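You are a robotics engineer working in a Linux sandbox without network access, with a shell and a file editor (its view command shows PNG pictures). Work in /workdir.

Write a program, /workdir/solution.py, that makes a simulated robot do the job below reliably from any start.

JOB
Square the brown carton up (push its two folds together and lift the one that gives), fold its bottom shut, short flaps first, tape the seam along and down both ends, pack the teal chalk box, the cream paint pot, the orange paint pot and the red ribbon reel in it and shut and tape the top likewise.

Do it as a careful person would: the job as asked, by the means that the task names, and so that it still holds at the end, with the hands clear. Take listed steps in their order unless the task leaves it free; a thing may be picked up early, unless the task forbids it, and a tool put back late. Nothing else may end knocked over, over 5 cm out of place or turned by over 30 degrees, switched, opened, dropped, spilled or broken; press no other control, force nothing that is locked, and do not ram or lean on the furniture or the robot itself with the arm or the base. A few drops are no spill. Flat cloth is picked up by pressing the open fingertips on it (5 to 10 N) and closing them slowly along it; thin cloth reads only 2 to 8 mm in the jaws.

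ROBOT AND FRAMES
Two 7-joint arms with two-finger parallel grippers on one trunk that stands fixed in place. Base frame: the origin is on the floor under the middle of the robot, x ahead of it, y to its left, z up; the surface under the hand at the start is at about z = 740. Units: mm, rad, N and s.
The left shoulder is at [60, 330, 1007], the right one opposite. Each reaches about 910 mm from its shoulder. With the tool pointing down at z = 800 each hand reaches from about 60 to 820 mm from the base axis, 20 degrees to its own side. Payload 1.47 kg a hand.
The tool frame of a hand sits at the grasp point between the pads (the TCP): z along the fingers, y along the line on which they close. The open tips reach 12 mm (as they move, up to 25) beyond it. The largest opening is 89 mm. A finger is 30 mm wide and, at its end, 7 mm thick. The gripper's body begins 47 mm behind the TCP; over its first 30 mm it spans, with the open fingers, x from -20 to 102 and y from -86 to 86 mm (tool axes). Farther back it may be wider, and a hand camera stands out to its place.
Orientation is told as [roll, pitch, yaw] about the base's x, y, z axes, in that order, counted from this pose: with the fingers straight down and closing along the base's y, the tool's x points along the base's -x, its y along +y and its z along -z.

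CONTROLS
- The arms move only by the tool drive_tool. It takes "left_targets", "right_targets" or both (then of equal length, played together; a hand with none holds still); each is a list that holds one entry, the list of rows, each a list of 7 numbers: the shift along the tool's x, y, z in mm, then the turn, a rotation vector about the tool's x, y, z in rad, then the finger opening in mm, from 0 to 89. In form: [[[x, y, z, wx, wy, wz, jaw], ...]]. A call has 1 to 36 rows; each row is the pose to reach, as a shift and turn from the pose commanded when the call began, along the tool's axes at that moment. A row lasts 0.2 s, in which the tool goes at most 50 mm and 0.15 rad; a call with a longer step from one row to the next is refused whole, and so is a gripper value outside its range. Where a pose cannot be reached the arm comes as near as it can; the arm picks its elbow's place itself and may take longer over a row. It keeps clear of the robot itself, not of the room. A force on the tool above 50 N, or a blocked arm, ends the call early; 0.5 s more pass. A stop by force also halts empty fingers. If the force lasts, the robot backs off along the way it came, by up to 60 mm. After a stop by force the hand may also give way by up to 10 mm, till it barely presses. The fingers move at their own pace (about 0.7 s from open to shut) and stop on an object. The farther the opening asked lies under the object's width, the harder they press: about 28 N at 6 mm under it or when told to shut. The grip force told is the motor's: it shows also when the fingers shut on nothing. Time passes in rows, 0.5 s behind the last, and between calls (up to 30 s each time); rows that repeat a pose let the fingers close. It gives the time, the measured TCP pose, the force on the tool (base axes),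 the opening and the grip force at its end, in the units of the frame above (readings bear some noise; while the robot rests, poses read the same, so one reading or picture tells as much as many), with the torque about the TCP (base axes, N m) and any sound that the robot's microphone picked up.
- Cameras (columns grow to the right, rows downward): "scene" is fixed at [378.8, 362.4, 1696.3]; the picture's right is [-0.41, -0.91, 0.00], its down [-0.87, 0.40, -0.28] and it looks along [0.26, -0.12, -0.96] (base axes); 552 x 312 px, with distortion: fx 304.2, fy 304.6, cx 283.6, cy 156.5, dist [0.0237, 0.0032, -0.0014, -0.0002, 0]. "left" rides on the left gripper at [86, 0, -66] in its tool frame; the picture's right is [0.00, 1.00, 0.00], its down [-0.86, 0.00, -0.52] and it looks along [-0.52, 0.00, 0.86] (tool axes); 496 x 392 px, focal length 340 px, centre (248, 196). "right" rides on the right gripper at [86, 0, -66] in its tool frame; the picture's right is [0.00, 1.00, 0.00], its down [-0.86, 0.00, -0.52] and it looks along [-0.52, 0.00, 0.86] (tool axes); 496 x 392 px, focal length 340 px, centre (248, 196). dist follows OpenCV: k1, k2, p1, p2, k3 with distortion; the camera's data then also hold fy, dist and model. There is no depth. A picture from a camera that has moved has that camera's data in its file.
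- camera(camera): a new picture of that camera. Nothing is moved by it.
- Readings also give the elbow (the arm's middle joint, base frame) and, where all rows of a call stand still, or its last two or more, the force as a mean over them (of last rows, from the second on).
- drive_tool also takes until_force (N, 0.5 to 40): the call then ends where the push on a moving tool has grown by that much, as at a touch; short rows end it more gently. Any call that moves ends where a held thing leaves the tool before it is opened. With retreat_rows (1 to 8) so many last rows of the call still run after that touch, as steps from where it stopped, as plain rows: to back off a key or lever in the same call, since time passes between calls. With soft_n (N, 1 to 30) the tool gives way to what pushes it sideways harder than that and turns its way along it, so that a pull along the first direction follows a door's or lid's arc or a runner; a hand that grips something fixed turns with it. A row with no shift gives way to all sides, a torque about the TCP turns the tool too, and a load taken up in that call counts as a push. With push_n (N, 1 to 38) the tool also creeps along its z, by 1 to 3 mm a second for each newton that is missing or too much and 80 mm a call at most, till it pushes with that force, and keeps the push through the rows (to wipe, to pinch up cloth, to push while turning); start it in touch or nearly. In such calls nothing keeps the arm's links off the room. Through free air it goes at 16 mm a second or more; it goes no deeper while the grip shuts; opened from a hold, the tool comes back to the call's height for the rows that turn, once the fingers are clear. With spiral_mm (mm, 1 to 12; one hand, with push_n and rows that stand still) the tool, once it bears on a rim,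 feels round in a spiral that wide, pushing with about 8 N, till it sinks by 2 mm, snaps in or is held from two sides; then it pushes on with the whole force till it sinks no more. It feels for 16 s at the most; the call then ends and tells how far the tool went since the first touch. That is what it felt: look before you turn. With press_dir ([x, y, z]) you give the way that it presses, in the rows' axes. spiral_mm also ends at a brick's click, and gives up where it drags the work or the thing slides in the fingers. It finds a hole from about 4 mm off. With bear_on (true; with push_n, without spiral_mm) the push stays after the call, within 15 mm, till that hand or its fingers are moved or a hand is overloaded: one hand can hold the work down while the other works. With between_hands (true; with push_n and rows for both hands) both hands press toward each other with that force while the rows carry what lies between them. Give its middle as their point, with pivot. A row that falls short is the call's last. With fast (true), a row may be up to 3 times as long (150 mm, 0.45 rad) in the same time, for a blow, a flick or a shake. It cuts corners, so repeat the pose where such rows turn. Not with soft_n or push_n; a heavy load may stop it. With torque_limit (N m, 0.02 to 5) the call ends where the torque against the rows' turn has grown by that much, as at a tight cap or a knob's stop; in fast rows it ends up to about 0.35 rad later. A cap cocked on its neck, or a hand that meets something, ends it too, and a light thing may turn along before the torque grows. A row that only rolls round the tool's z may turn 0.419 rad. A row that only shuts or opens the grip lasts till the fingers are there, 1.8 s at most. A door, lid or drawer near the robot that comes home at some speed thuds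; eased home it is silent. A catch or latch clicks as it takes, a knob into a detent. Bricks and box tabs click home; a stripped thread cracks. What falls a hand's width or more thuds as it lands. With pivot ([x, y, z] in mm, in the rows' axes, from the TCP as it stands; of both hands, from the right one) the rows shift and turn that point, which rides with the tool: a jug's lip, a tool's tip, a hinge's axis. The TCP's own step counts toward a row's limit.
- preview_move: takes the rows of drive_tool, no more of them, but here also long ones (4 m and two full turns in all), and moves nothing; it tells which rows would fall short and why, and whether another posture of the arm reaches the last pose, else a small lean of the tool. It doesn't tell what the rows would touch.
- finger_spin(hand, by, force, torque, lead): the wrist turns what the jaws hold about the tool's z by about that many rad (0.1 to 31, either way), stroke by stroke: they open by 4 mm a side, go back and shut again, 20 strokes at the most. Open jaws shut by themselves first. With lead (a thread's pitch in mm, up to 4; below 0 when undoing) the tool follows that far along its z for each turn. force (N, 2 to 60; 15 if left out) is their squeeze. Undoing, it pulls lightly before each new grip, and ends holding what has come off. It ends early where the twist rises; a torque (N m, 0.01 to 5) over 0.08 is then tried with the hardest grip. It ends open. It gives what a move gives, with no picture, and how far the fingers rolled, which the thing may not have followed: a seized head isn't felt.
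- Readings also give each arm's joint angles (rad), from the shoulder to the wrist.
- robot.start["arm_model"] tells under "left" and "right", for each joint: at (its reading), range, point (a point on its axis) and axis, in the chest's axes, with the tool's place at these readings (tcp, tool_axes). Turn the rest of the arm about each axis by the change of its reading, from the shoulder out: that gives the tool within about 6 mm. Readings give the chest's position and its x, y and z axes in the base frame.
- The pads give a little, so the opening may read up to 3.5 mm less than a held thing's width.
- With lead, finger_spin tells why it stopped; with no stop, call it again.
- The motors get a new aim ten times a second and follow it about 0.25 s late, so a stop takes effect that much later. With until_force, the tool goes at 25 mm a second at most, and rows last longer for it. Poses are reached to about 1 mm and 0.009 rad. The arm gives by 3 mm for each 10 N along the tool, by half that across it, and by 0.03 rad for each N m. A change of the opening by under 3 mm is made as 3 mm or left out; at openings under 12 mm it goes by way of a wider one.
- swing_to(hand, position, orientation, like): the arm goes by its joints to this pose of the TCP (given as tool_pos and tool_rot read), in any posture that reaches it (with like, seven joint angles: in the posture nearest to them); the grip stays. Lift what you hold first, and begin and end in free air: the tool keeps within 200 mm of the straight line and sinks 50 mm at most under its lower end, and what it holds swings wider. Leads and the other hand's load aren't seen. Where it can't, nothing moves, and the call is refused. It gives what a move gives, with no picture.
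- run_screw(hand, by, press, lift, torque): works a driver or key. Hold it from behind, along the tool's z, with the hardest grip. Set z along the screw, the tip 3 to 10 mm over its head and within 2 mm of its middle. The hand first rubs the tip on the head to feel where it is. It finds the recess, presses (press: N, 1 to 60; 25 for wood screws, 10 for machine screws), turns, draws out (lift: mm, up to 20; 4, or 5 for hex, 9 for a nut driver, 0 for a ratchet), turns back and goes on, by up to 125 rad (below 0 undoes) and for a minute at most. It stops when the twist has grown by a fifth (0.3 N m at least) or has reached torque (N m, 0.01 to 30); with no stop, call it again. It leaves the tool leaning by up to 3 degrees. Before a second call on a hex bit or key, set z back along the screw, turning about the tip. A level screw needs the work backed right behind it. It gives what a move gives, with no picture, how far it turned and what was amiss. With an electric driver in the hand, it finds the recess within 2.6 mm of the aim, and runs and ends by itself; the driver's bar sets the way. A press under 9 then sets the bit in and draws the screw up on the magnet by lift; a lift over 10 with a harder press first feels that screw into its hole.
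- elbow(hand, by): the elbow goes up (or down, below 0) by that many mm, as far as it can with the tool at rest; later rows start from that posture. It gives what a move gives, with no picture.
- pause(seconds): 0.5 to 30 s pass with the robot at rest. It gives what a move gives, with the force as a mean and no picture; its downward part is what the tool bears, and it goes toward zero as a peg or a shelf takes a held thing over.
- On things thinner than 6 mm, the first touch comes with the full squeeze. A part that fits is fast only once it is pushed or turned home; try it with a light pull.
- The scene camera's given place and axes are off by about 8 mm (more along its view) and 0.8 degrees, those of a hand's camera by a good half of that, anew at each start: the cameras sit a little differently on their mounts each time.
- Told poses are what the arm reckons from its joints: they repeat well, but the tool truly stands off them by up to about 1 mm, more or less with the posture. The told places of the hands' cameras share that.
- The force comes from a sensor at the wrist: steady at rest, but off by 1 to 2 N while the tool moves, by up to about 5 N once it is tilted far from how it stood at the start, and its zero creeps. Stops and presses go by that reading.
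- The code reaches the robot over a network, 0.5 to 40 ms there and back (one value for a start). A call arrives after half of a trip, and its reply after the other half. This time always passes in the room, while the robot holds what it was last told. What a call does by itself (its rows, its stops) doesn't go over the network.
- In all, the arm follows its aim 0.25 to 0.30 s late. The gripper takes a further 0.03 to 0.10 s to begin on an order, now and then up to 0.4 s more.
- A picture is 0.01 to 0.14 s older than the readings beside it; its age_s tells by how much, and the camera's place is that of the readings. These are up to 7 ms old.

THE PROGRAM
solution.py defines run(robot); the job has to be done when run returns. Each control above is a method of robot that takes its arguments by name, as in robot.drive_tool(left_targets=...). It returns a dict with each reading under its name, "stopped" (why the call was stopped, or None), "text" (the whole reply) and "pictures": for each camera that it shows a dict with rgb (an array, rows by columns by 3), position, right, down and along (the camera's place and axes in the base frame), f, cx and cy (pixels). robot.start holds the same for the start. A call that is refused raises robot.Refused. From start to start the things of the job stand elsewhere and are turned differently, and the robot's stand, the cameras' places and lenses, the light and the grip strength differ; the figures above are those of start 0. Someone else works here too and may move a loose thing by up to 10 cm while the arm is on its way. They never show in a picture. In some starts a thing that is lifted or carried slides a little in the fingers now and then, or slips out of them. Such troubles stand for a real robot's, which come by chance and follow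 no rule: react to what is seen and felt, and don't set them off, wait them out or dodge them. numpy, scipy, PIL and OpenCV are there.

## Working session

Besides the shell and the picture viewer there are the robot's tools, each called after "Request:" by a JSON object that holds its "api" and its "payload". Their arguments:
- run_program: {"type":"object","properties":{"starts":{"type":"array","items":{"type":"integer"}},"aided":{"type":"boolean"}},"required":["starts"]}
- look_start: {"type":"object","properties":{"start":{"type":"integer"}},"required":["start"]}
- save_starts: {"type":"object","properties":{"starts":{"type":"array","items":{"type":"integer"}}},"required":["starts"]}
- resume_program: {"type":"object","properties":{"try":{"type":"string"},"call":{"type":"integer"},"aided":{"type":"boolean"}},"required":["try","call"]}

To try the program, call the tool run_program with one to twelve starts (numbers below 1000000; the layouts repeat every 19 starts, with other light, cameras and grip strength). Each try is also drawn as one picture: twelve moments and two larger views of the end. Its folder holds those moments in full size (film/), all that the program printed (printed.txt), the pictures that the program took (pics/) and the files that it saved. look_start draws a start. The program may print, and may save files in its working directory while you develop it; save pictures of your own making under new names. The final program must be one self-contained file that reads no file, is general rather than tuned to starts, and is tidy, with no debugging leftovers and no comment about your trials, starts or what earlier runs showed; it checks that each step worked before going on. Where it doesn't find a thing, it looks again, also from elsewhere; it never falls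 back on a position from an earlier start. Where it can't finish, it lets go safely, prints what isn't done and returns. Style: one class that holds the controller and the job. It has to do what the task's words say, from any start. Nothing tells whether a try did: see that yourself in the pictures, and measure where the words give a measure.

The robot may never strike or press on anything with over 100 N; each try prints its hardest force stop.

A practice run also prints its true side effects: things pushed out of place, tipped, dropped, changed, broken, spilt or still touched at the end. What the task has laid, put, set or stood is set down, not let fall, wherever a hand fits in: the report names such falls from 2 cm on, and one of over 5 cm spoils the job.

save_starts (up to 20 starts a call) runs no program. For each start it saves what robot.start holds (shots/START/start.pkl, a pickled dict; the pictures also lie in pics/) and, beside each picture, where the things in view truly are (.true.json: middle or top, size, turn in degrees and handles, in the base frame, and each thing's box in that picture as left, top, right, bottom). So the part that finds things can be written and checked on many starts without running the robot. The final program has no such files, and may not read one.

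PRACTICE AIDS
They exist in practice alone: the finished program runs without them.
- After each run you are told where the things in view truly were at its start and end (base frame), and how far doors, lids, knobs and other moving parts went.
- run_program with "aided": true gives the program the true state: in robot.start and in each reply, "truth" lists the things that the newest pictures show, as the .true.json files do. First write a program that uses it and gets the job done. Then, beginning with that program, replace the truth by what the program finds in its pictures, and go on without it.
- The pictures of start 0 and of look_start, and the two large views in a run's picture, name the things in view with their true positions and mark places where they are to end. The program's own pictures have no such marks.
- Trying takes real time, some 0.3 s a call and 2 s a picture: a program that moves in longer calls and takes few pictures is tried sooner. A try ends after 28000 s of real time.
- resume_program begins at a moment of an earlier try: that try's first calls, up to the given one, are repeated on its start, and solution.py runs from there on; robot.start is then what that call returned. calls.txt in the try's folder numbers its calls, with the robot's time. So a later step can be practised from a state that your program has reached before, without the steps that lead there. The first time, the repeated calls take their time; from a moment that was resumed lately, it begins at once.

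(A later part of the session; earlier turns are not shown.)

View /workdir/pics/all_a.png

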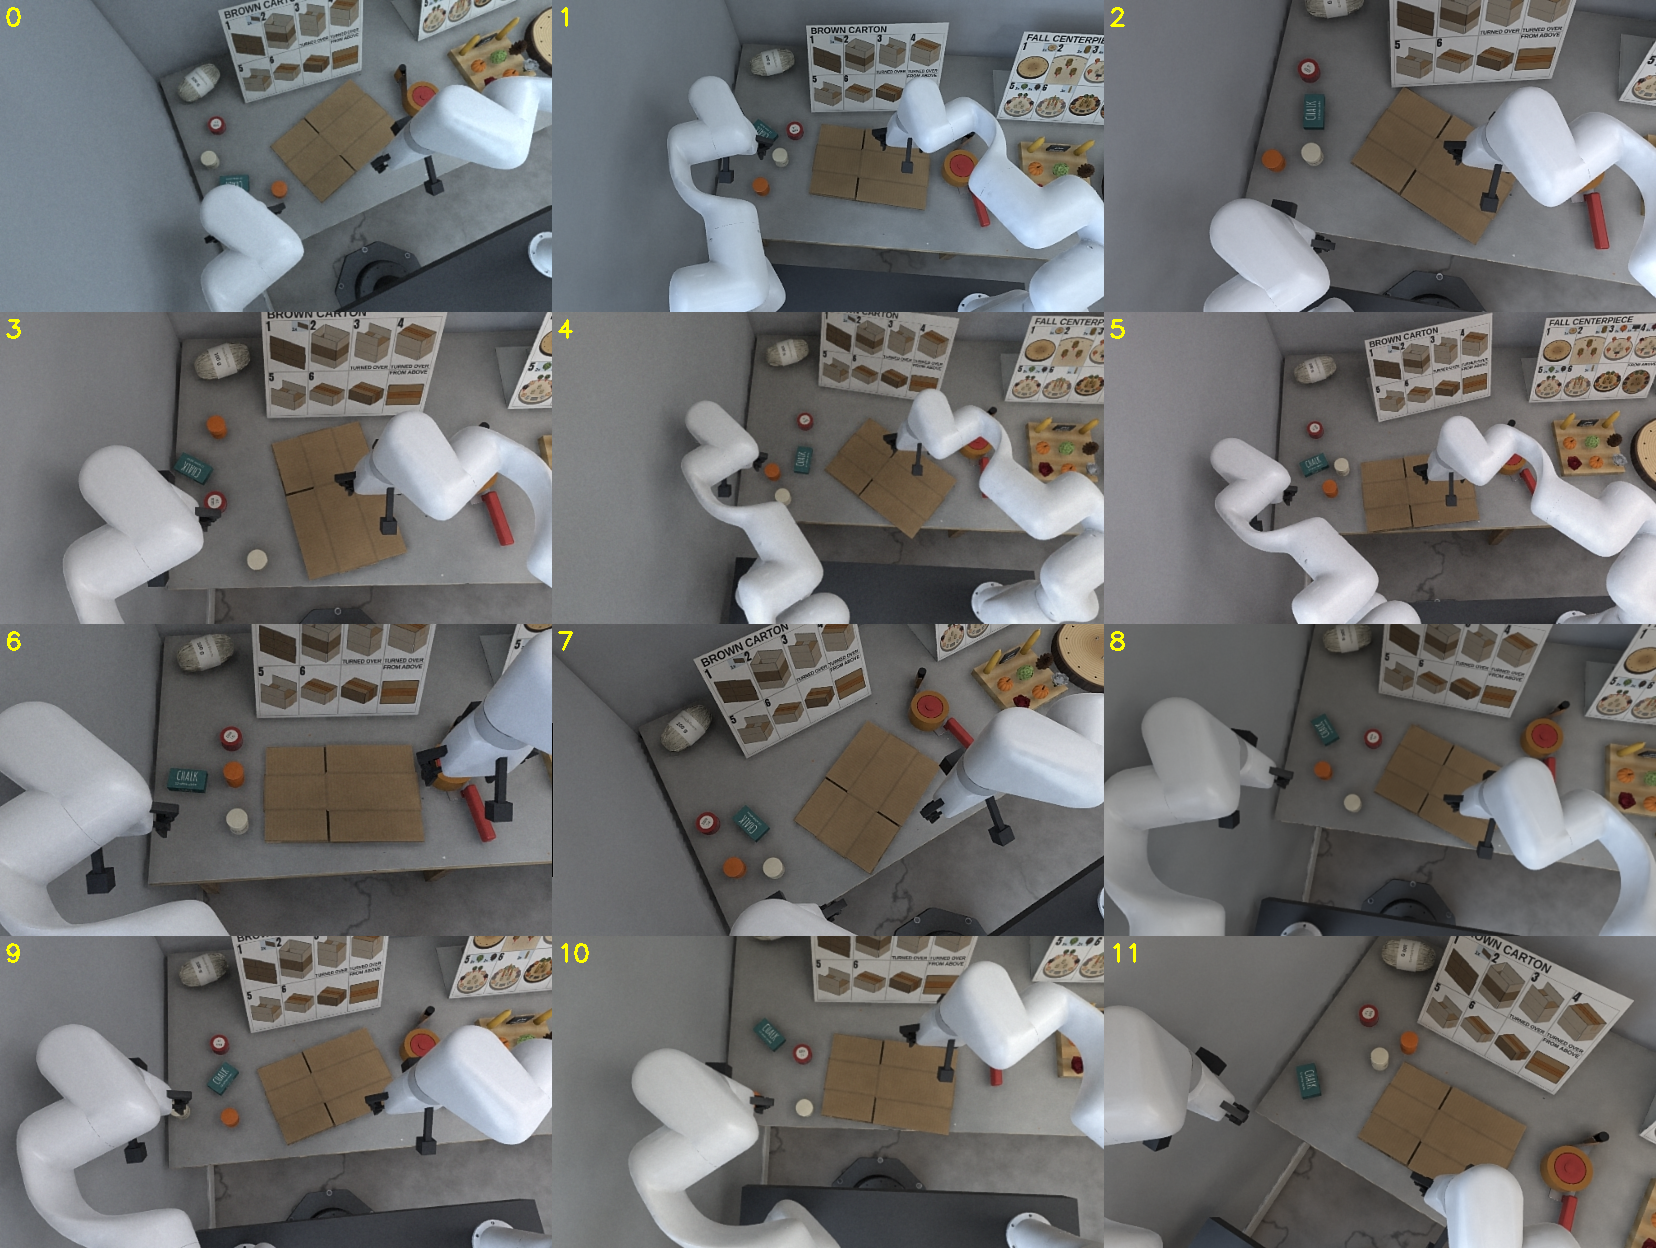

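View /workdir/pics/all_b.png

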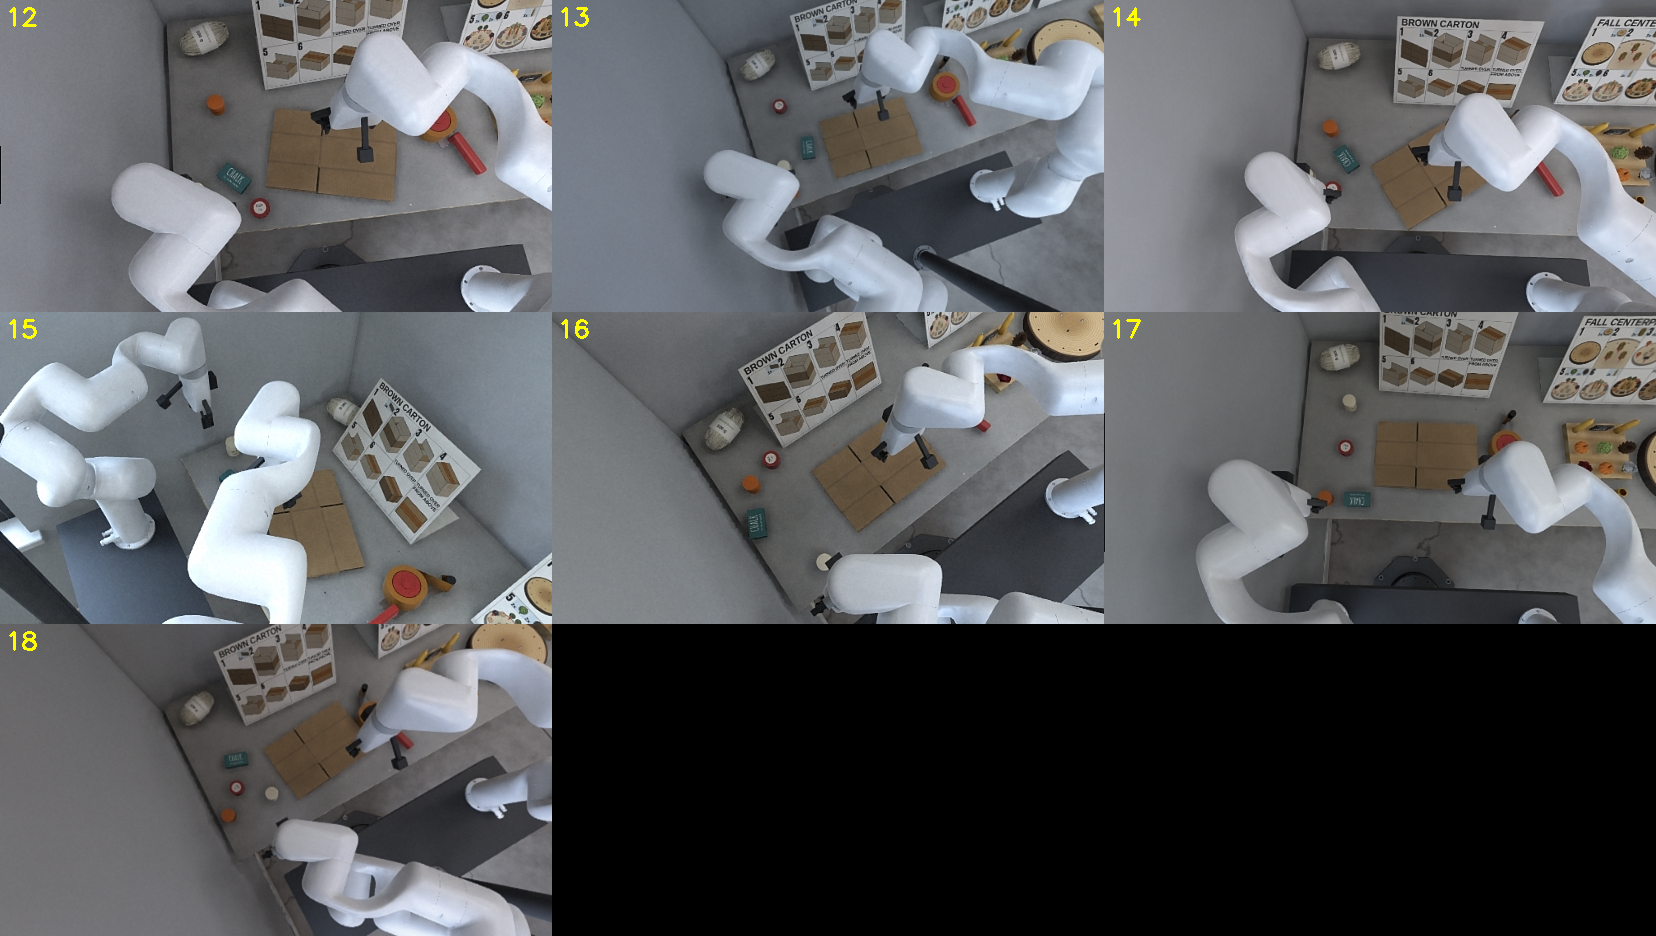

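```bash
mkdir -p /workdir/dev && cd /workdir && cat > dev/base.py <<'EOF'
import numpy as np, cv2, math, json
from scipy.spatial.transform import Rotation as Rot, Slerp
np.set_printoptions(precision=1, suppress=True, linewidth=200)
R0 = np.diag([-1.0, 1.0, -1.0])
def V(*a): return np.array(a, float)
def unit(v):
    v = np.asarray(v, float); return v / np.linalg.norm(v)
def rpy2R(r): return Rot.from_euler('xyz', r).as_matrix() @ R0
def R2rpy(R): return Rot.from_matrix(R @ R0).as_euler('xyz')
def rot(axis, deg): return Rot.from_rotvec(unit(axis) * math.radians(deg)).as_matrix()
def frame(z, x):
    z = unit(z); x = unit(np.asarray(x, float) - z * np.dot(x, z)); return np.column_stack([x, np.cross(z, x), z])
X, Y, Z = np.eye(3)
H = ('left', 'right')
class B:
    def __init__(s, robot):
        s.r = robot; s.last = robot.start; s.cmd = {}; s.jaw = {}; s.truth = {}
        s.take(robot.start)
        for h in H:
            s.sync(h); s.jaw[h] = min(89, s.last[h + '_width'])
    def take(s, rep):
        if 'left_tool_pos' in rep: s.last = rep
        for t in rep.get('truth', []) or []: s.truth[t['name']] = t
        return rep
    def pose(s, h): return V(*s.last[h + '_tool_pos']), rpy2R(s.last[h + '_tool_rot'])
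    def sync(s, h): s.cmd[h] = s.pose(h)
    def F(s, h): return V(*s.last[h + '_ft_force'])
    def show(s, tag=''):
        L = s.last
        print(tag, 't=%.1f' % L['clock'], 'stop:', L['stopped'])
        for h in H:
            print('   ', h[0], L[h + '_tool_pos'], L[h + '_tool_rot'], 'F', L[h + '_ft_force'], 'T', L[h + '_torque'], 'w', L[h + '_width'], L[h + '_finger_force'], 'q', L[h + '_joint angles'])
    def rows(s, h, poses):
        p0, Ra = s.cmd[h]; out = []
        for p, R, j in poses:
            out.append([float(v) for v in (*(Ra.T @ (p - p0)), *Rot.from_matrix(Ra.T @ R).as_rotvec(), j)])
        return out
    def play(s, paths, **kw):
        n = max(len(p) for p in paths.values())
        paths = {h: p + [p[-1]] * (n - len(p)) for h, p in paths.items()}
        for i in range(0, n, 36):
            a = {h + '_targets': [s.rows(h, p[i:i + 36])] for h, p in paths.items()}
            rep = s.take(s.r.drive_tool(**a, **kw))
            for h, p in paths.items():
                e = p[i:i + 36][-1]; s.cmd[h] = e[:2]; s.jaw[h] = e[2]
            if rep['stopped']:
                print('STOP', rep['stopped'])
                for h in paths: s.sync(h)
                break
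        return rep
    def seg(s, a, b, step=40, turn=0.12, n=None):
        w = Rot.from_matrix(a[1].T @ b[1]).as_rotvec()
        if n is None: n = max(1, int(math.ceil(max(np.linalg.norm(b[0] - a[0]) / step, np.linalg.norm(w) / turn))))
        return [(a[0] + (b[0] - a[0]) * k / n, a[1] @ Rot.from_rotvec(w * k / n).as_matrix(), b[2]) for k in range(1, n + 1)]
    def path(s, h, *ways, step=40, turn=0.12):
        a = (*s.cmd[h], s.jaw[h]); out = []
        for w in ways:
            w = list(w) + [None] * (3 - len(w))
            b = tuple(a[i] if w[i] is None else w[i] for i in range(3))
            out += s.seg(a, b, step, turn); a = b
        return out
    def go(s, h, p=None, R=None, j=None, step=40, turn=0.12, **kw):
        return s.play({h: s.path(h, (p, R, j), step=step, turn=turn)}, **kw)
    def via(s, h, *ways, step=40, turn=0.12, **kw):
        return s.play({h: s.path(h, *ways, step=step, turn=turn)}, **kw)
    def swing(s, h, p, R, like=None):
        kw = {} if like is None else {'like': [float(v) for v in like]}
        rep = s.take(s.r.swing_to(hand=h, position=[float(v) for v in p], orientation=[float(v) for v in R2rpy(R)], **kw))
        s.cmd[h] = (np.array(p, float), R)
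        if rep['stopped']: print('STOP', rep['stopped']); s.sync(h)
        return rep
    def pic(s, c):
        return s.take(s.r.camera(camera=c))['pictures'][c]
    def look(s, h, eye, at, up=Z):
        al = unit(at - eye); rt = unit(np.cross(al, up)); dn = np.cross(al, rt)
        C = np.column_stack([rt, dn, al]); Ct = np.column_stack([V(0, 1, 0), unit(V(-.856, 0, -.517)), unit(V(-.517, 0, .856))])
        R = C @ Ct.T
        return eye - R @ V(86, 0, -66), R
EOF
cat > dev/mk.sh <<'EOF'
#!/bin/bash
cd /workdir; cat "$@" > solution.py; python3 -m py_compile solution.py
EOF
chmod +x dev/mk.sh
cat > dev/e1.py <<'EOF'
def run(robot):
    b = B(robot)
    print(robot.start.keys())
    print([t['name'] for t in robot.start['truth']])
    h='right'
    # leaflet (start 1)
    for eye, at in [(V(520,100,1000),V(760,100,880)),(V(520,-90,1000),V(760,-90,880))]:
        p,R = b.look(h, eye, at, up=-Z)
        rep=b.go(h,p,R); b.show(); print(rep['text']); print(rep.keys(), rep['pictures'].keys())
        b.pic(h)
    g=V(459,-300,769)
    for eye,at,up in [(g+V(-20,0,300),g+V(0,0,0),-X),(g+V(80,20,200),g+V(80,20,0),-X),(g+V(30,200,150),g+V(70,20,0),-Z),(g+V(60,-170,150),g+V(70,20,0),-Z),(g+V(-120,130,170),g+V(-20,0,0),-Z)]:
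        p,R = b.look(h, eye, at, up=up)
        b.go(h,b.cmd[h][0]*V(1,1,0)+V(0,0,1000))
        b.go(h,p*V(1,1,0)+V(0,0,1000),R)
        rep=b.go(h,p,R); b.show()
        rep=robot.camera(camera=h); print(rep['text'], rep.keys())
EOF
dev/mk.sh dev/base.py dev/e1.py
```

```text
(no output)
```

Request:
{"api": "run_program", "payload": {"starts": [1], "aided": true}}

```text
start 1: the program ran to its end; ended at 37 s after 24 calls; force stops 0; side effects: none; picture: runs/002_start1/film.png
truly, at the start (base frame, mm): brown carton middle [499.0, 70.0, 742.0], turned -95.0 degrees; teal chalk box middle [579.0, 355.0, 752.0], turned 55.0 degrees; brown carton inside top [457.0, 73.0, 819.0], turned -95.0 degrees; cream paint pot middle [490.0, 285.0, 767.0], turned 79.0 degrees; orange paint pot middle [388.0, 333.0, 767.0], turned 154.0 degrees; red ribbon reel middle [592.0, 251.0, 755.0], turned 109.0 degrees; brown carton back wall middle [487.0, -80.0, 751.0], turned to 178.0 degrees (shut 90.0, open 0.0); brown carton back bottom flap middle [401.0, -73.0, 751.0], turned to 0.0 degrees (shut 90.0, open 0.0); brown carton back top flap middle [573.0, -87.0, 751.0], turned to 0.0 degrees (shut 90.0, open 0.0); brown carton front bottom flap middle [413.0, 76.0, 742.0], turned to -0.0 degrees (shut 90.0, open 0.0); brown carton left wall middle [502.0, 105.0, 748.0], turned to 2.0 degrees (shut 90.0, open 0.0); brown carton left bottom flap middle [420.0, 111.0, 748.0], turned to 0.0 degrees (shut 90.0, open 0.0); brown carton front top flap middle [585.0, 63.0, 742.0], turned to -0.0 degrees (shut 90.0, open 0.0); red tape gun middle [459.0, -300.0, 769.0], turned 14.0 degrees; brown carton left top flap middle [584.0, 98.0, 748.0], turned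 to 0.0 degrees (shut 90.0, open 0.0); carton leaflet middle [784.0, 4.0, 873.0], turned -85.0 degrees
truly, at the end (base frame, mm): brown carton middle [499.0, 70.0, 742.0], turned -95.0 degrees; teal chalk box middle [579.0, 355.0, 752.0], turned 55.0 degrees; brown carton inside top [457.0, 73.0, 819.0], turned -95.0 degrees; cream paint pot middle [490.0, 285.0, 767.0], turned 79.0 degrees; orange paint pot middle [388.0, 333.0, 767.0], turned 154.0 degrees; red ribbon reel middle [592.0, 251.0, 755.0], turned 109.0 degrees; brown carton back wall middle [487.0, -80.0, 751.0], turned to 178.0 degrees (shut 90.0, open 0.0); brown carton back top flap middle [573.0, -87.0, 751.0], turned to 0.0 degrees (shut 90.0, open 0.0); red tape gun middle [459.0, -300.0, 769.0], turned 14.0 degrees; brown carton back bottom flap middle [401.0, -73.0, 751.0], turned to 0.0 degrees (shut 90.0, open 0.0); brown carton front top flap middle [585.0, 63.0, 742.0], turned to -0.0 degrees (shut 90.0, open 0.0); brown carton front bottom flap middle [413.0, 76.0, 742.0], turned to -0.0 degrees (shut 90.0, open 0.0); brown carton left wall middle [502.0, 105.0, 748.0], turned to 2.0 degrees (shut 90.0, open 0.0); carton leaflet middle [784.0, 4.0, 873.0], turned -85.0 degrees; brown carton left top flap middle [584.0, 98.0, 748.0], turned to 0.0 degrees (shut 90.0, open 0.0); brown carton left bottom flap middle [420.0, 111.0, 748.0], turned to 0.0 degrees (shut 90.0, open 0.0)
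truly, parts that move: brown carton back wall turns from 90 (shut) to 0 (open) degrees: 178 at the start, 178 to 178 on the way, 178 at the end; brown carton back bottom flap turns from 90 (shut) to 0 (open) degrees: 0 at the start, 0 to 0 on the way, 0 at the end; brown carton back top flap turns from 90 (shut) to 0 (open) degrees: 0 at the start, 0 to 0 on the way, 0 at the end; brown carton front bottom flap turns from 90 (shut) to 0 (open) degrees: -0 at the start, -0 to -0 on the way, -0 at the end; brown carton left wall turns from 90 (shut) to 0 (open) degrees: 2 at the start, 2 to 2 on the way, 2 at the end; brown carton left bottom flap turns from 90 (shut) to 0 (open) degrees: 0 at the start, 0 to 0 on the way, 0 at the end; brown carton front top flap turns from 90 (shut) to 0 (open) degrees: -0 at the start, -0 to -0 on the way, -0 at the end; brown carton left top flap turns from 90 (shut) to 0 (open) degrees: 0 at the start, 0 to 0 on the way, 0 at the end
1]
chest axes: [[1.0, 0.0, 0.0], [0.0, 1.0, 0.0], [0.0, 0.0, 1.0]]
dict_keys(['stopped', 'text', 'clock', 'left_tool_pos', 'left_tool_rot', 'left_ft_force', 'left_torque', 'left_width', 'left_finger_force', 'left_joint angles', 'left_elbow', 'right_tool_pos', 'right_tool_rot', 'right_ft_force', 'right_torque', 'right_width', 'right_finger_force', 'right_joint angles', 'right_elbow', "right joints allow a turn about the tool's z of", 'chest position', 'chest axes', 'truth', 'pictures']) dict_keys([])
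 t=9.5 stop: None
    l [377.5, 324.1, 1092.8] [-0.002, -0.002, 0.0] F [0.4, 0.3, -0.3] T [-0.04, 0.07, -0.01] w 88.8 0.1 q [-0.726, -0.651, 0.508, 2.166, 0.3, 1.564, 2.829]
    r [485.6, -299.9, 971.1] [-0.001, 0.474, 0.003] F [0.1, 0.3, 0.1] T [-0.06, 0.01, 0.03] w 88.8 0.0 q [-0.094, 0.258, 0.171, 1.688, -0.009, 1.674, -3.061]
taken dict_keys(['stopped', 'text', 'taken', 'truth', 'pictures'])
 t=13.1 stop: None
    l [377.5, 324.1, 1092.8] [-0.002, -0.002, 0.0] F [0.2, 0.0, -0.3] T [-0.01, 0.03, 0.0] w 88.8 0.1 q [-0.726, -0.651, 0.508, 2.166, 0.3, 1.564, 2.829]
    r [578.8, -279.7, 868.2] [-0.002, 0.544, 0.0] F [-0.1, 0.3, 0.4] T [-0.03, -0.06, 0.03] w 88.8 0.1 q [-0.045, 0.761, 0.192, 1.23, -0.068, 1.703, -3.002]
taken dict_keys(['stopped', 'text', 'taken', 'truth', 'pictures'])
 t=21.3 stop: None
    l [377.5, 324.1, 1092.8] [-0.002, -0.002, 0.0] F [-0.3, -0.3, -0.4] T [0.04, -0.05, 0.0] w 88.8 0.0 q [-0.726, -0.651, 0.508, 2.166, 0.3, 1.564, 2.829]
    r [511.6, -200.2, 886.9] [0.0, -0.344, -1.351] F [-0.3, 0.1, 0.2] T [0.01, -0.03, 0.0] w 88.8 0.0 q [0.213, 0.154, 0.215, 2.11, -0.443, 1.002, -1.101]
taken dict_keys(['stopped', 'text', 'taken', 'truth', 'pictures'])
 t=30.0 stop: None
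    l [377.5, 324.0, 1092.8] [-0.002, -0.002, 0.0] F [0.2, -0.1, -0.1] T [0.01, 0.02, 0.01] w 88.8 0.0 q [-0.726, -0.651, 0.508, 2.166, 0.3, 1.564, 2.829]
    r [519.6, -323.1, 982.6] [0.007, -0.354, 0.799] F [0.1, -0.1, 0.1] T [0.0, 0.01, 0.02] w 88.8 0.1 q [2.082, -2.019, -0.74, 2.162, -1.59, 2.136, -3.056]
taken dict_keys(['stopped', 'text', 'taken', 'truth', 'pictures'])
 t=37.1 stop: None
    l [377.5, 324.0, 1092.8] [-0.002, -0.002, 0.0] F [-0.1, -0.2, -0.4] T [0.03, -0.01, 0.0] w 88.8 0.1 q [-0.726, -0.651, 0.508, 2.166, 0.3, 1.564, 2.829]
    r [502.5, -151.3, 988.8] [-0.01, -0.226, -1.625] F [-0.3, 0.4, -0.2] T [-0.05, -0.03, 0.01] w 88.8 0.0 q [2.505, -1.169, -1.253, 1.733, -1.175, 2.012, -0.321]
taken dict_keys(['stopped', 'text', 'taken', 'truth', 'pictures'])
```

```bash
cd /workdir; ls -R runs | head -60; head -40 runs/002_start1/printed.txt | cut -c1-400; cat runs/002_start1/calls.txt | cut -c1-200
cat > dev/mont.py <<'EOF'
import sys,cv2,numpy as np
out=sys.argv[1]; cols=int(sys.argv[2]); sc=float(sys.argv[3]); fs=sys.argv[4:]
ims=[]
for f in fs:
    flip=f.endswith('@'); f=f.rstrip('@')
    im=cv2.imread(f)
    if flip: im=im[::-1,::-1].copy()
    im=cv2.resize(im,None,fx=sc,fy=sc,interpolation=cv2.INTER_CUBIC)
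    cv2.putText(im,f.split('/')[-1][:-4],(3,14),0,0.45,(0,255,255),1); ims.append(im)
h=max(i.shape[0] for i in ims); w=max(i.shape[1] for i in ims)
ims=[cv2.copyMakeBorder(i,0,h-i.shape[0],0,w-i.shape[1],0) for i in ims]
while len(ims)%cols: ims.append(np.zeros_like(ims[0]))
cv2.imwrite(out,np.vstack([np.hstack(ims[r:r+cols]) for r in range(0,len(ims),cols)]))
EOF
```

```text
runs:
002_start1

runs/002_start1:
calls.txt
film
film.png
pics
printed.txt
solution.py

runs/002_start1/film:
00_0s.png
01_6s.png
02_6s.png
03_12s.png
04_12s.png
05_19s.png
06_19s.png
07_28s.png
08_28s.png
09_36s.png
10_36s.png
11_37s.png

runs/002_start1/pics:
000_left.json
000_left.png
000_right.json
000_right.png
000_scene.json
000_scene.png
002_right.json
002_right.png
004_right.json
004_right.png
009_right.json
009_right.png
014_right.json
014_right.png
019_right.json
019_right.png
024_right.json
024_right.png
029_right.json
029_right.png
dict_keys(['stopped', 'text', 'clock', 'left_tool_pos', 'left_tool_rot', 'left_ft_force', 'left_torque', 'left_width', 'left_finger_force', 'left_joint angles', 'left_elbow', 'right_tool_pos', 'right_tool_rot', 'right_ft_force', 'right_torque', 'right_width', 'right_finger_force', 'right_joint angles', 'right_elbow', 'chest position', 'chest axes', 'truth', 'pictures', 'arm_model'])
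['brown carton', 'teal chalk box', 'brown carton inside', 'cream paint pot', 'orange paint pot', 'red ribbon reel', 'brown carton back wall', 'brown carton back bottom flap', 'brown carton back top flap', 'brown carton front bottom flap', 'brown carton left wall', 'brown carton left bottom flap', 'brown carton front top flap', 'red tape gun', 'brown carton left top flap', 'carton leaflet']
 t=2.3 stop: None
    l [377.5, 324.2, 1092.8] [-0.002, -0.002, 0.0] F [0.0, 0.0, 0.1] T [0.0, 0.01, 0.0] w 88.8 0.1 q [-0.728, -0.651, 0.508, 2.166, 0.3, 1.564, 2.829]
    r [627.8, 100.1, 990.9] [0.0, -0.565, 0.0] F [0.1, -0.1, -0.2] T [0.02, 0.0, 0.01] w 88.8 0.1 q [0.693, 0.543, 0.061, 1.4, -0.553, 0.838, -2.103]
clock: 2.3
left_tool_pos: [377.5, 324.2, 1092.8]
left_tool_rot: [-0.002, -0.002, 0.0]
left_ft_force: [0.0, 0.0, 0.1]
left_torque: [0.0, 0.01, 0.0]
left_width: 88.8
left_finger_force: 0.1
left_joint angles: [-0.728, -0.651, 0.508, 2.166, 0.3, 1.564, 2.829]
left_elbow: [-28.1, 216.9, 1268.0]
right_tool_pos: [627.8, 100.1, 990.9]
right_tool_rot: [0.0, -0.565, 0.0]
right_ft_force: [0.1, -0.1, -0.2]
right_torque: [0.02, 0.0, 0.01]
right_width: 88.8
right_finger_force: 0.1
right_joint angles: [0.693, 0.543, 0.061, 1.4, -0.553, 0.838, -2.103]
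right_elbow: [208.9, -202.2, 1231.1]
right joints allow a turn about the tool's z of: [5.76, -1.047]
chest position: [0.0, -0.1, 1007.1]
chest axes: [[1.0, 0.0, 0.0], [0.0, 1.0, 0.0], [0.0, 0.0, 1.0]]
dict_keys(['stopped', 'text', 'clock', 'left_tool_pos', 'left_tool_rot', 'left_ft_force', 'left_torque', 'left_width', 'left_finger_force', 'left_joint angles', 'left_elbow', 'right_tool_pos', 'right_tool_rot', 'right_ft_force', 'right_torque', 'right_width', 'right_finger_force', 'right_joint angles', 'right_elbow', "right joints allow a turn about the tool's z of", 'chest position', 'chest axes'
 t=4.7 stop: None
    l [377.5, 324.1, 1092.8] [-0.002, -0.002, 0.0] F [0.3, -0.1, -0.1] T [0.02, 0.04, 0.0] w 88.8 0.0 q [-0.726, -0.651, 0.508, 2.166, 0.3, 1.564, 2.829]
    r [628.1, -89.0, 990.0] [0.0, -0.565, 0.0] F [0.4, 0.1, 0.1] T [0.01, 0.06, -0.01] w 88.8 0.2 q [0.412, 0.173, 0.037, 1.958, -0.48, 0.541, -2.34]
clock: 4.7
left_tool_pos: [377.5, 324.1, 1092.8]
left_tool_rot: [-0.002, -0.002, 0.0]
left_ft_force: [0.3, -0.1, -0.1]
left_torque: [0.02, 0.04, 0.0]
left_width: 88.8
left_finger_force: 0.0
left_joint angles: [-0.726, -0.651, 0.508, 2.166, 0.3, 1.564, 2.829]
left_elbow: [-28.1, 216.9, 1268.0]
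right_tool_pos: [628.1, -89.0, 990.0]
right_tool_rot: [0.0, -0.565, 0.0]
1 2.3 s drive_tool
2 2.3 s camera
3 4.7 s drive_tool
4 4.7 s camera
5 6.2 s drive_tool
6 8.8 s drive_tool
7 9.5 s drive_tool
8 9.5 s camera
9 10.4 s drive_tool
10 11.7 s drive_tool
11 13.1 s drive_tool
12 13.1 s camera
13 15.2 s drive_tool
14 19.4 s drive_tool
15 21.3 s drive_tool
16 21.3 s camera
17 23.3 s drive_tool
18 28.5 s drive_tool
19 30.0 s drive_tool
20 30.0 s camera
21 31.2 s drive_tool
22 36.0 s drive_tool
23 37.1 s drive_tool
24 37.1 s camera
```

View /workdir/runs/002_start1/film.png

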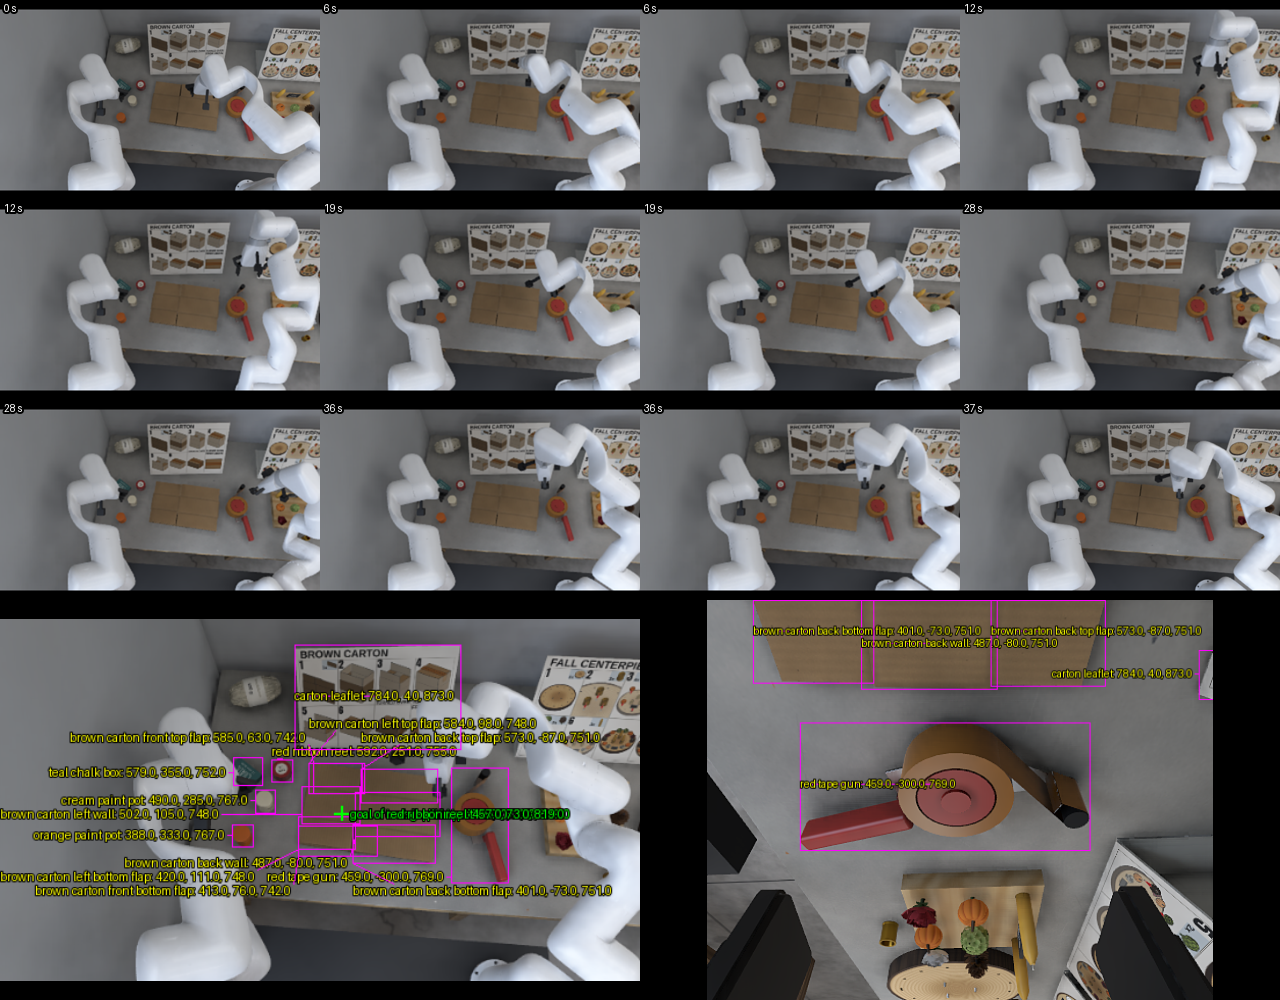

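```bash
cd /workdir/runs/002_start1/pics && python3 /workdir/dev/mont.py /workdir/pics/m.png 2 1.8 002_right.png@ 004_right.png@ && python3 /workdir/dev/mont.py /workdir/pics/m2.png 2 1.7 009_right.png 014_right.png 019_right.png@ 024_right.png@
```

```text
(no output)
```

View /workdir/pics/m.png

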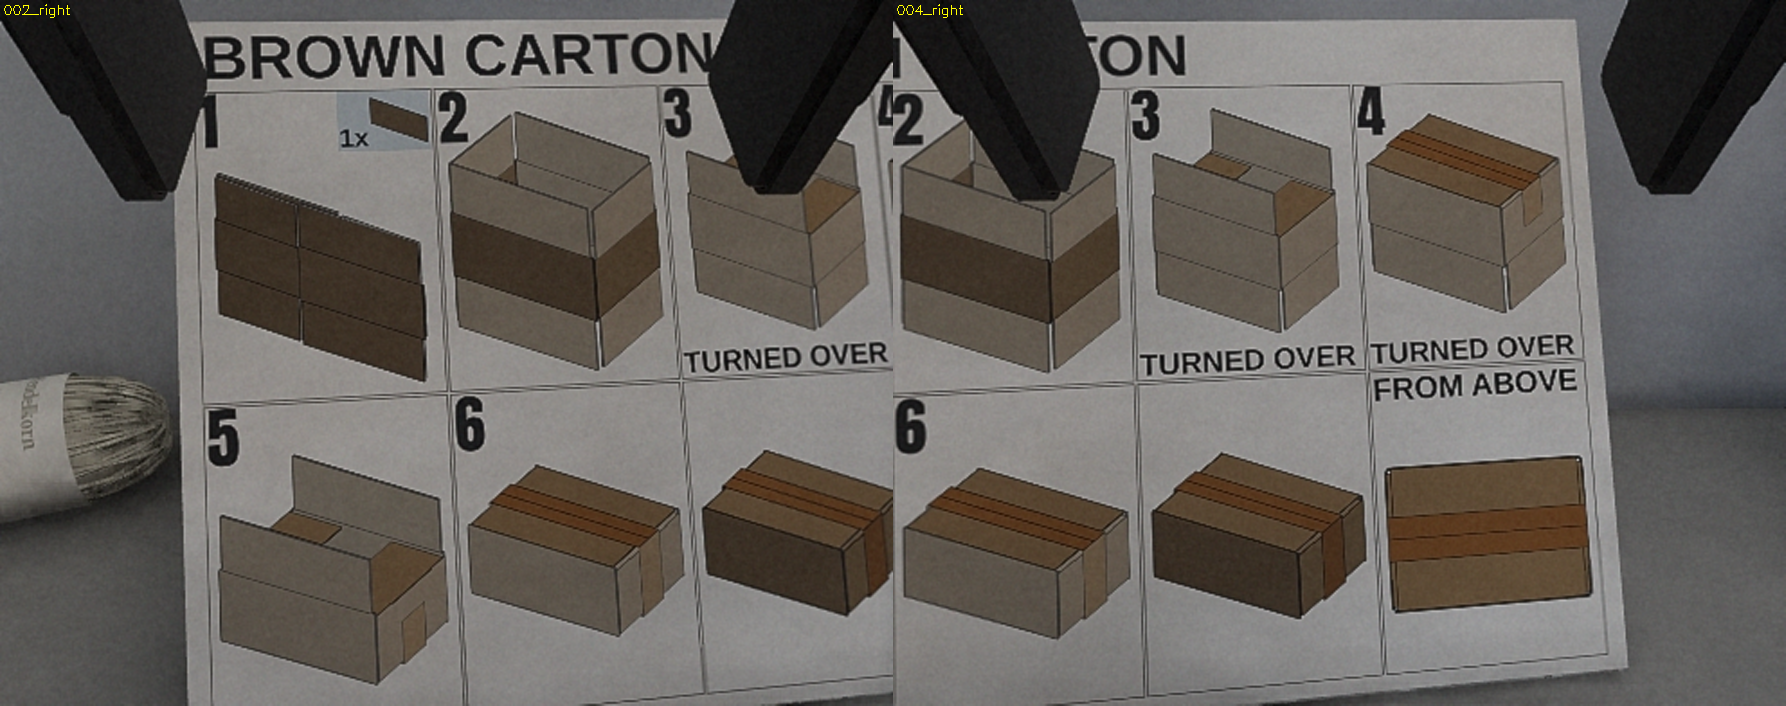

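View /workdir/pics/m2.png

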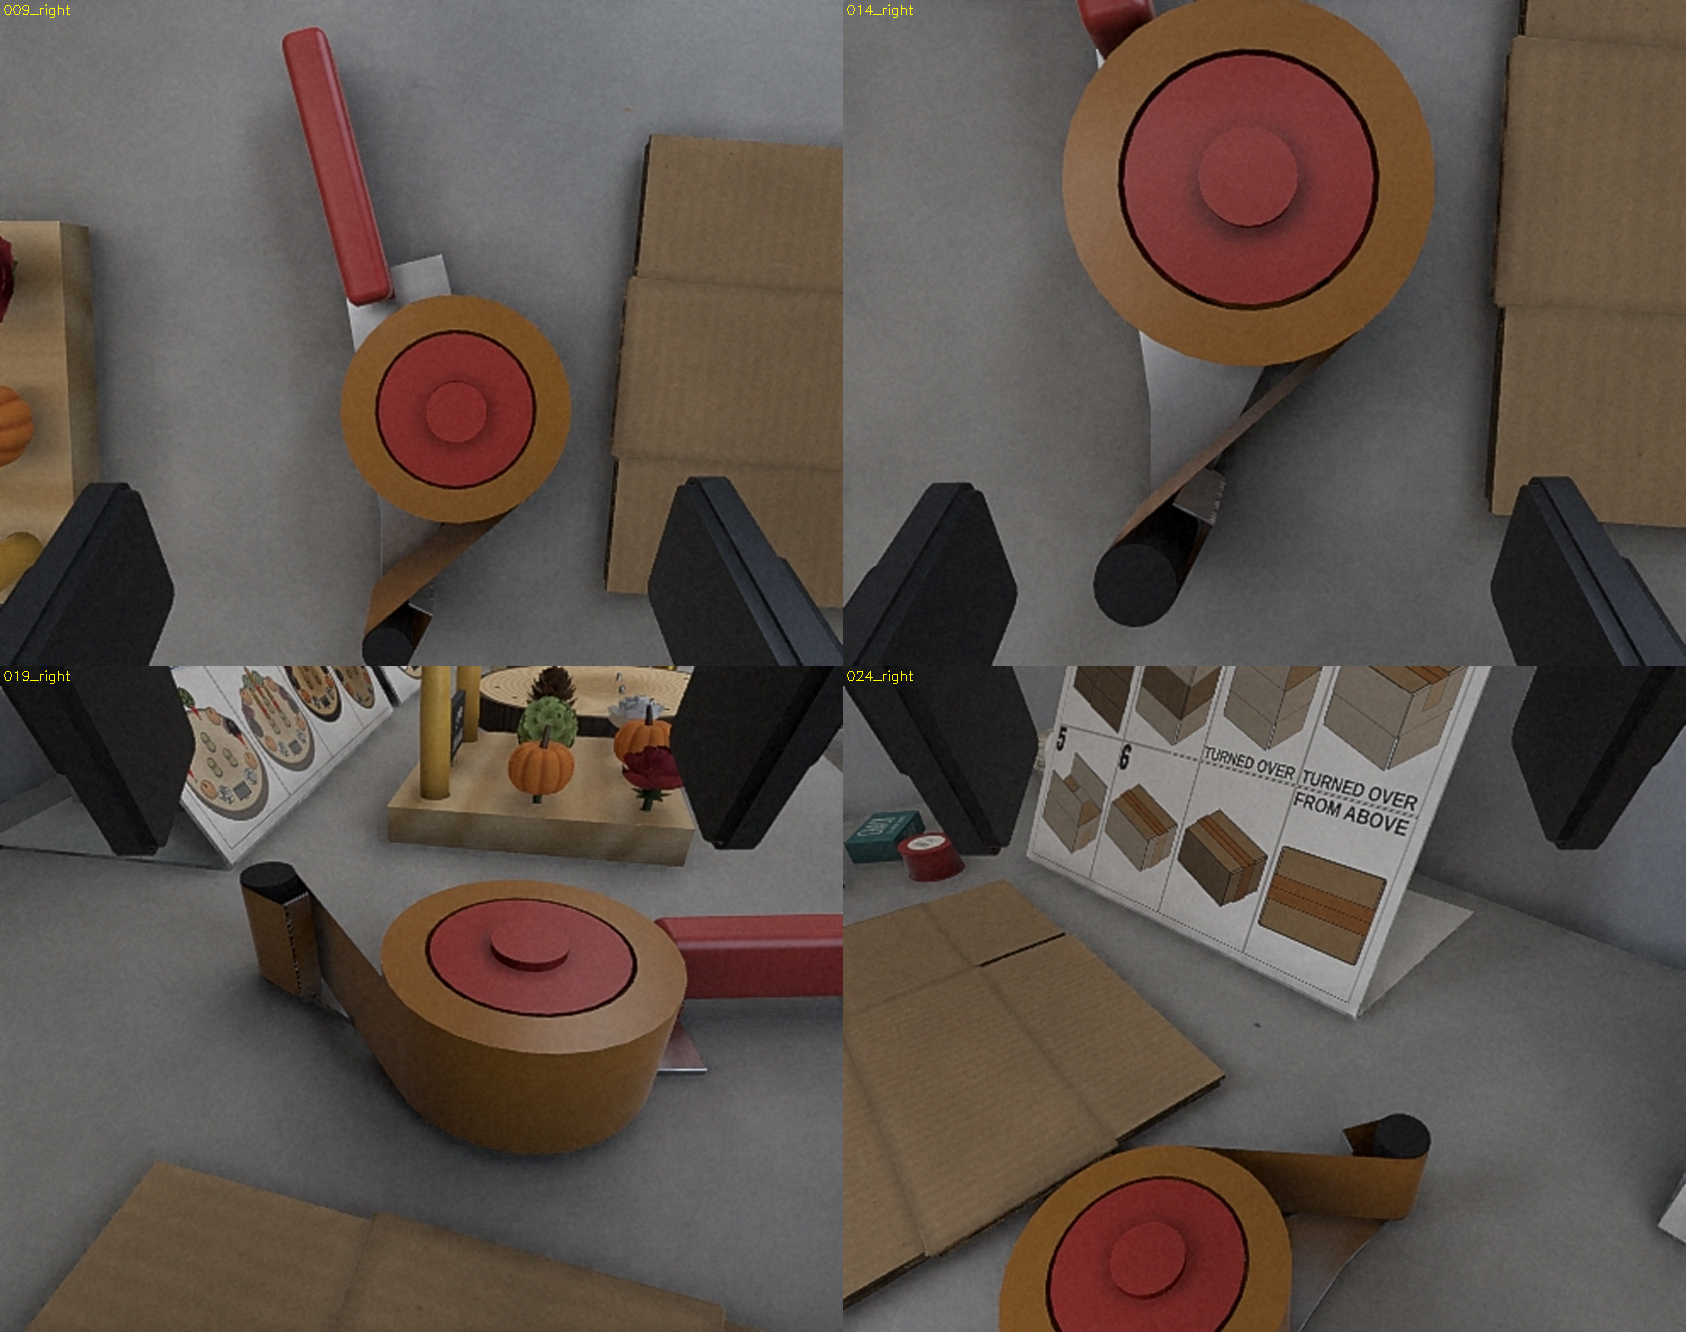

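```bash
cd /workdir && cat >> dev/base.py <<'EOF'
    def carton(s, tag='', pic=False):
        if pic: s.pic(pic)
        T = {t['name']: t for t in s.lasttruth}
        c = T.get('brown carton')
        print(tag, 'C', c and (c['centre'], c['yaw'], c['tilt']), {n[13:].replace(' flap', '').replace('bottom', 'B').replace('top', 'T'): t['now'] for n, t in T.items() if 'now' in t})
    def fs(s, tag=''):
        L = s.last
        print(tag, 't=%.1f' % L['clock'], L['stopped'] or '', *['%s p%s F%s w%s' % (h[0], L[h + '_tool_pos'], L[h + '_ft_force'], L[h + '_width']) for h in H], L.get('sound', ''))
def tipz(w): return math.sqrt(55 ** 2 - (w / 2 - 9) ** 2) - 29.9
EOF
sed -i "s/        for t in rep.get('truth', \[\]) or \[\]: s.truth\[t\['name'\]\] = t/        for t in rep.get('truth', []) or []: s.truth[t['name']] = t\n        s.lasttruth = rep.get('truth') or []\n        for ln in rep['text'].split('\\\\n'):\n            if 'sound' in ln or 'heard' in ln: print('   SOUND', ln)/" dev/base.py
cat > dev/e2.py <<'EOF'
def run(robot):
    b = B(robot)
    c = V(485,150,740)
    # look at hands
    Rl = frame(-Z, -X)
    b.go('left', V(450,330,950), Rl)
    b.go('right', V(450,0,1000))
    p,R = b.look('right', V(380,60,900), V(450,330,1000), up=-Z)
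    b.go('right', p, R); b.pic('right')
    b.go('left', None, rot(Z,90)@Rl); b.pic('right')
    b.go('left', None, Rl, 0); b.pic('right')
    a=20
    Rr = rot(X,a)@frame(-Z,-X)
    w=60
    off = Rr@V(0,-w/2,tipz(w))   # inner tip edge of the lower finger
    fr = c+V(0,-260,0)
    b.play({'right': b.path('right',(V(450,0,950),Rr,w),(fr+V(0,-12,60)-off,)), 'left': b.path('left',(c+V(0,130,80),))})
    b.go('right', fr+V(0,-12,15)-off); b.go('left', c+V(0,130,37))
    b.go('right', fr+V(0,-12,-5)-off, step=3, until_force=3); b.fs('touch r')
    b.go('left', c+V(0,130,15), step=3, until_force=3); b.fs('touch l')
    b.go('right', b.cmd['right'][0]+V(0,0,2)); b.go('left', b.cmd['left'][0]+V(0,0,2)); b.fs()
    b.carton(pic='scene')
    b.go('left', b.cmd['left'][0]+V(0,-14,0), step=3); b.fs(); b.carton()
    b.go('right', b.cmd['right'][0]+V(0,25,0), step=2, until_force=5); b.fs('push'); b.carton()
    b.pic('right')
    p0=b.cmd['right'][0]
    for th in [5,10,20,30,45,60,75,90]:
        t=math.radians(th)
        b.go('right', p0+V(0,150*(1-math.cos(t))+1,150*math.sin(t)-150*math.sin(math.radians(2))), step=5); b.fs(th); b.carton()
        if th in (30,90): b.pic('right'); b.pic('scene')
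    b.go('right', b.cmd['right'][0]+V(0,-30,30), step=5); b.fs(); b.carton()
    b.go('right', b.cmd['right'][0]+V(0,-60,60), step=5); b.fs(); b.carton(pic='scene')
    for k in range(3):
        b.take(robot.pause(seconds=5)); b.carton()
EOF
dev/mk.sh dev/base.py dev/e2.py
```

```text
(no output)
```

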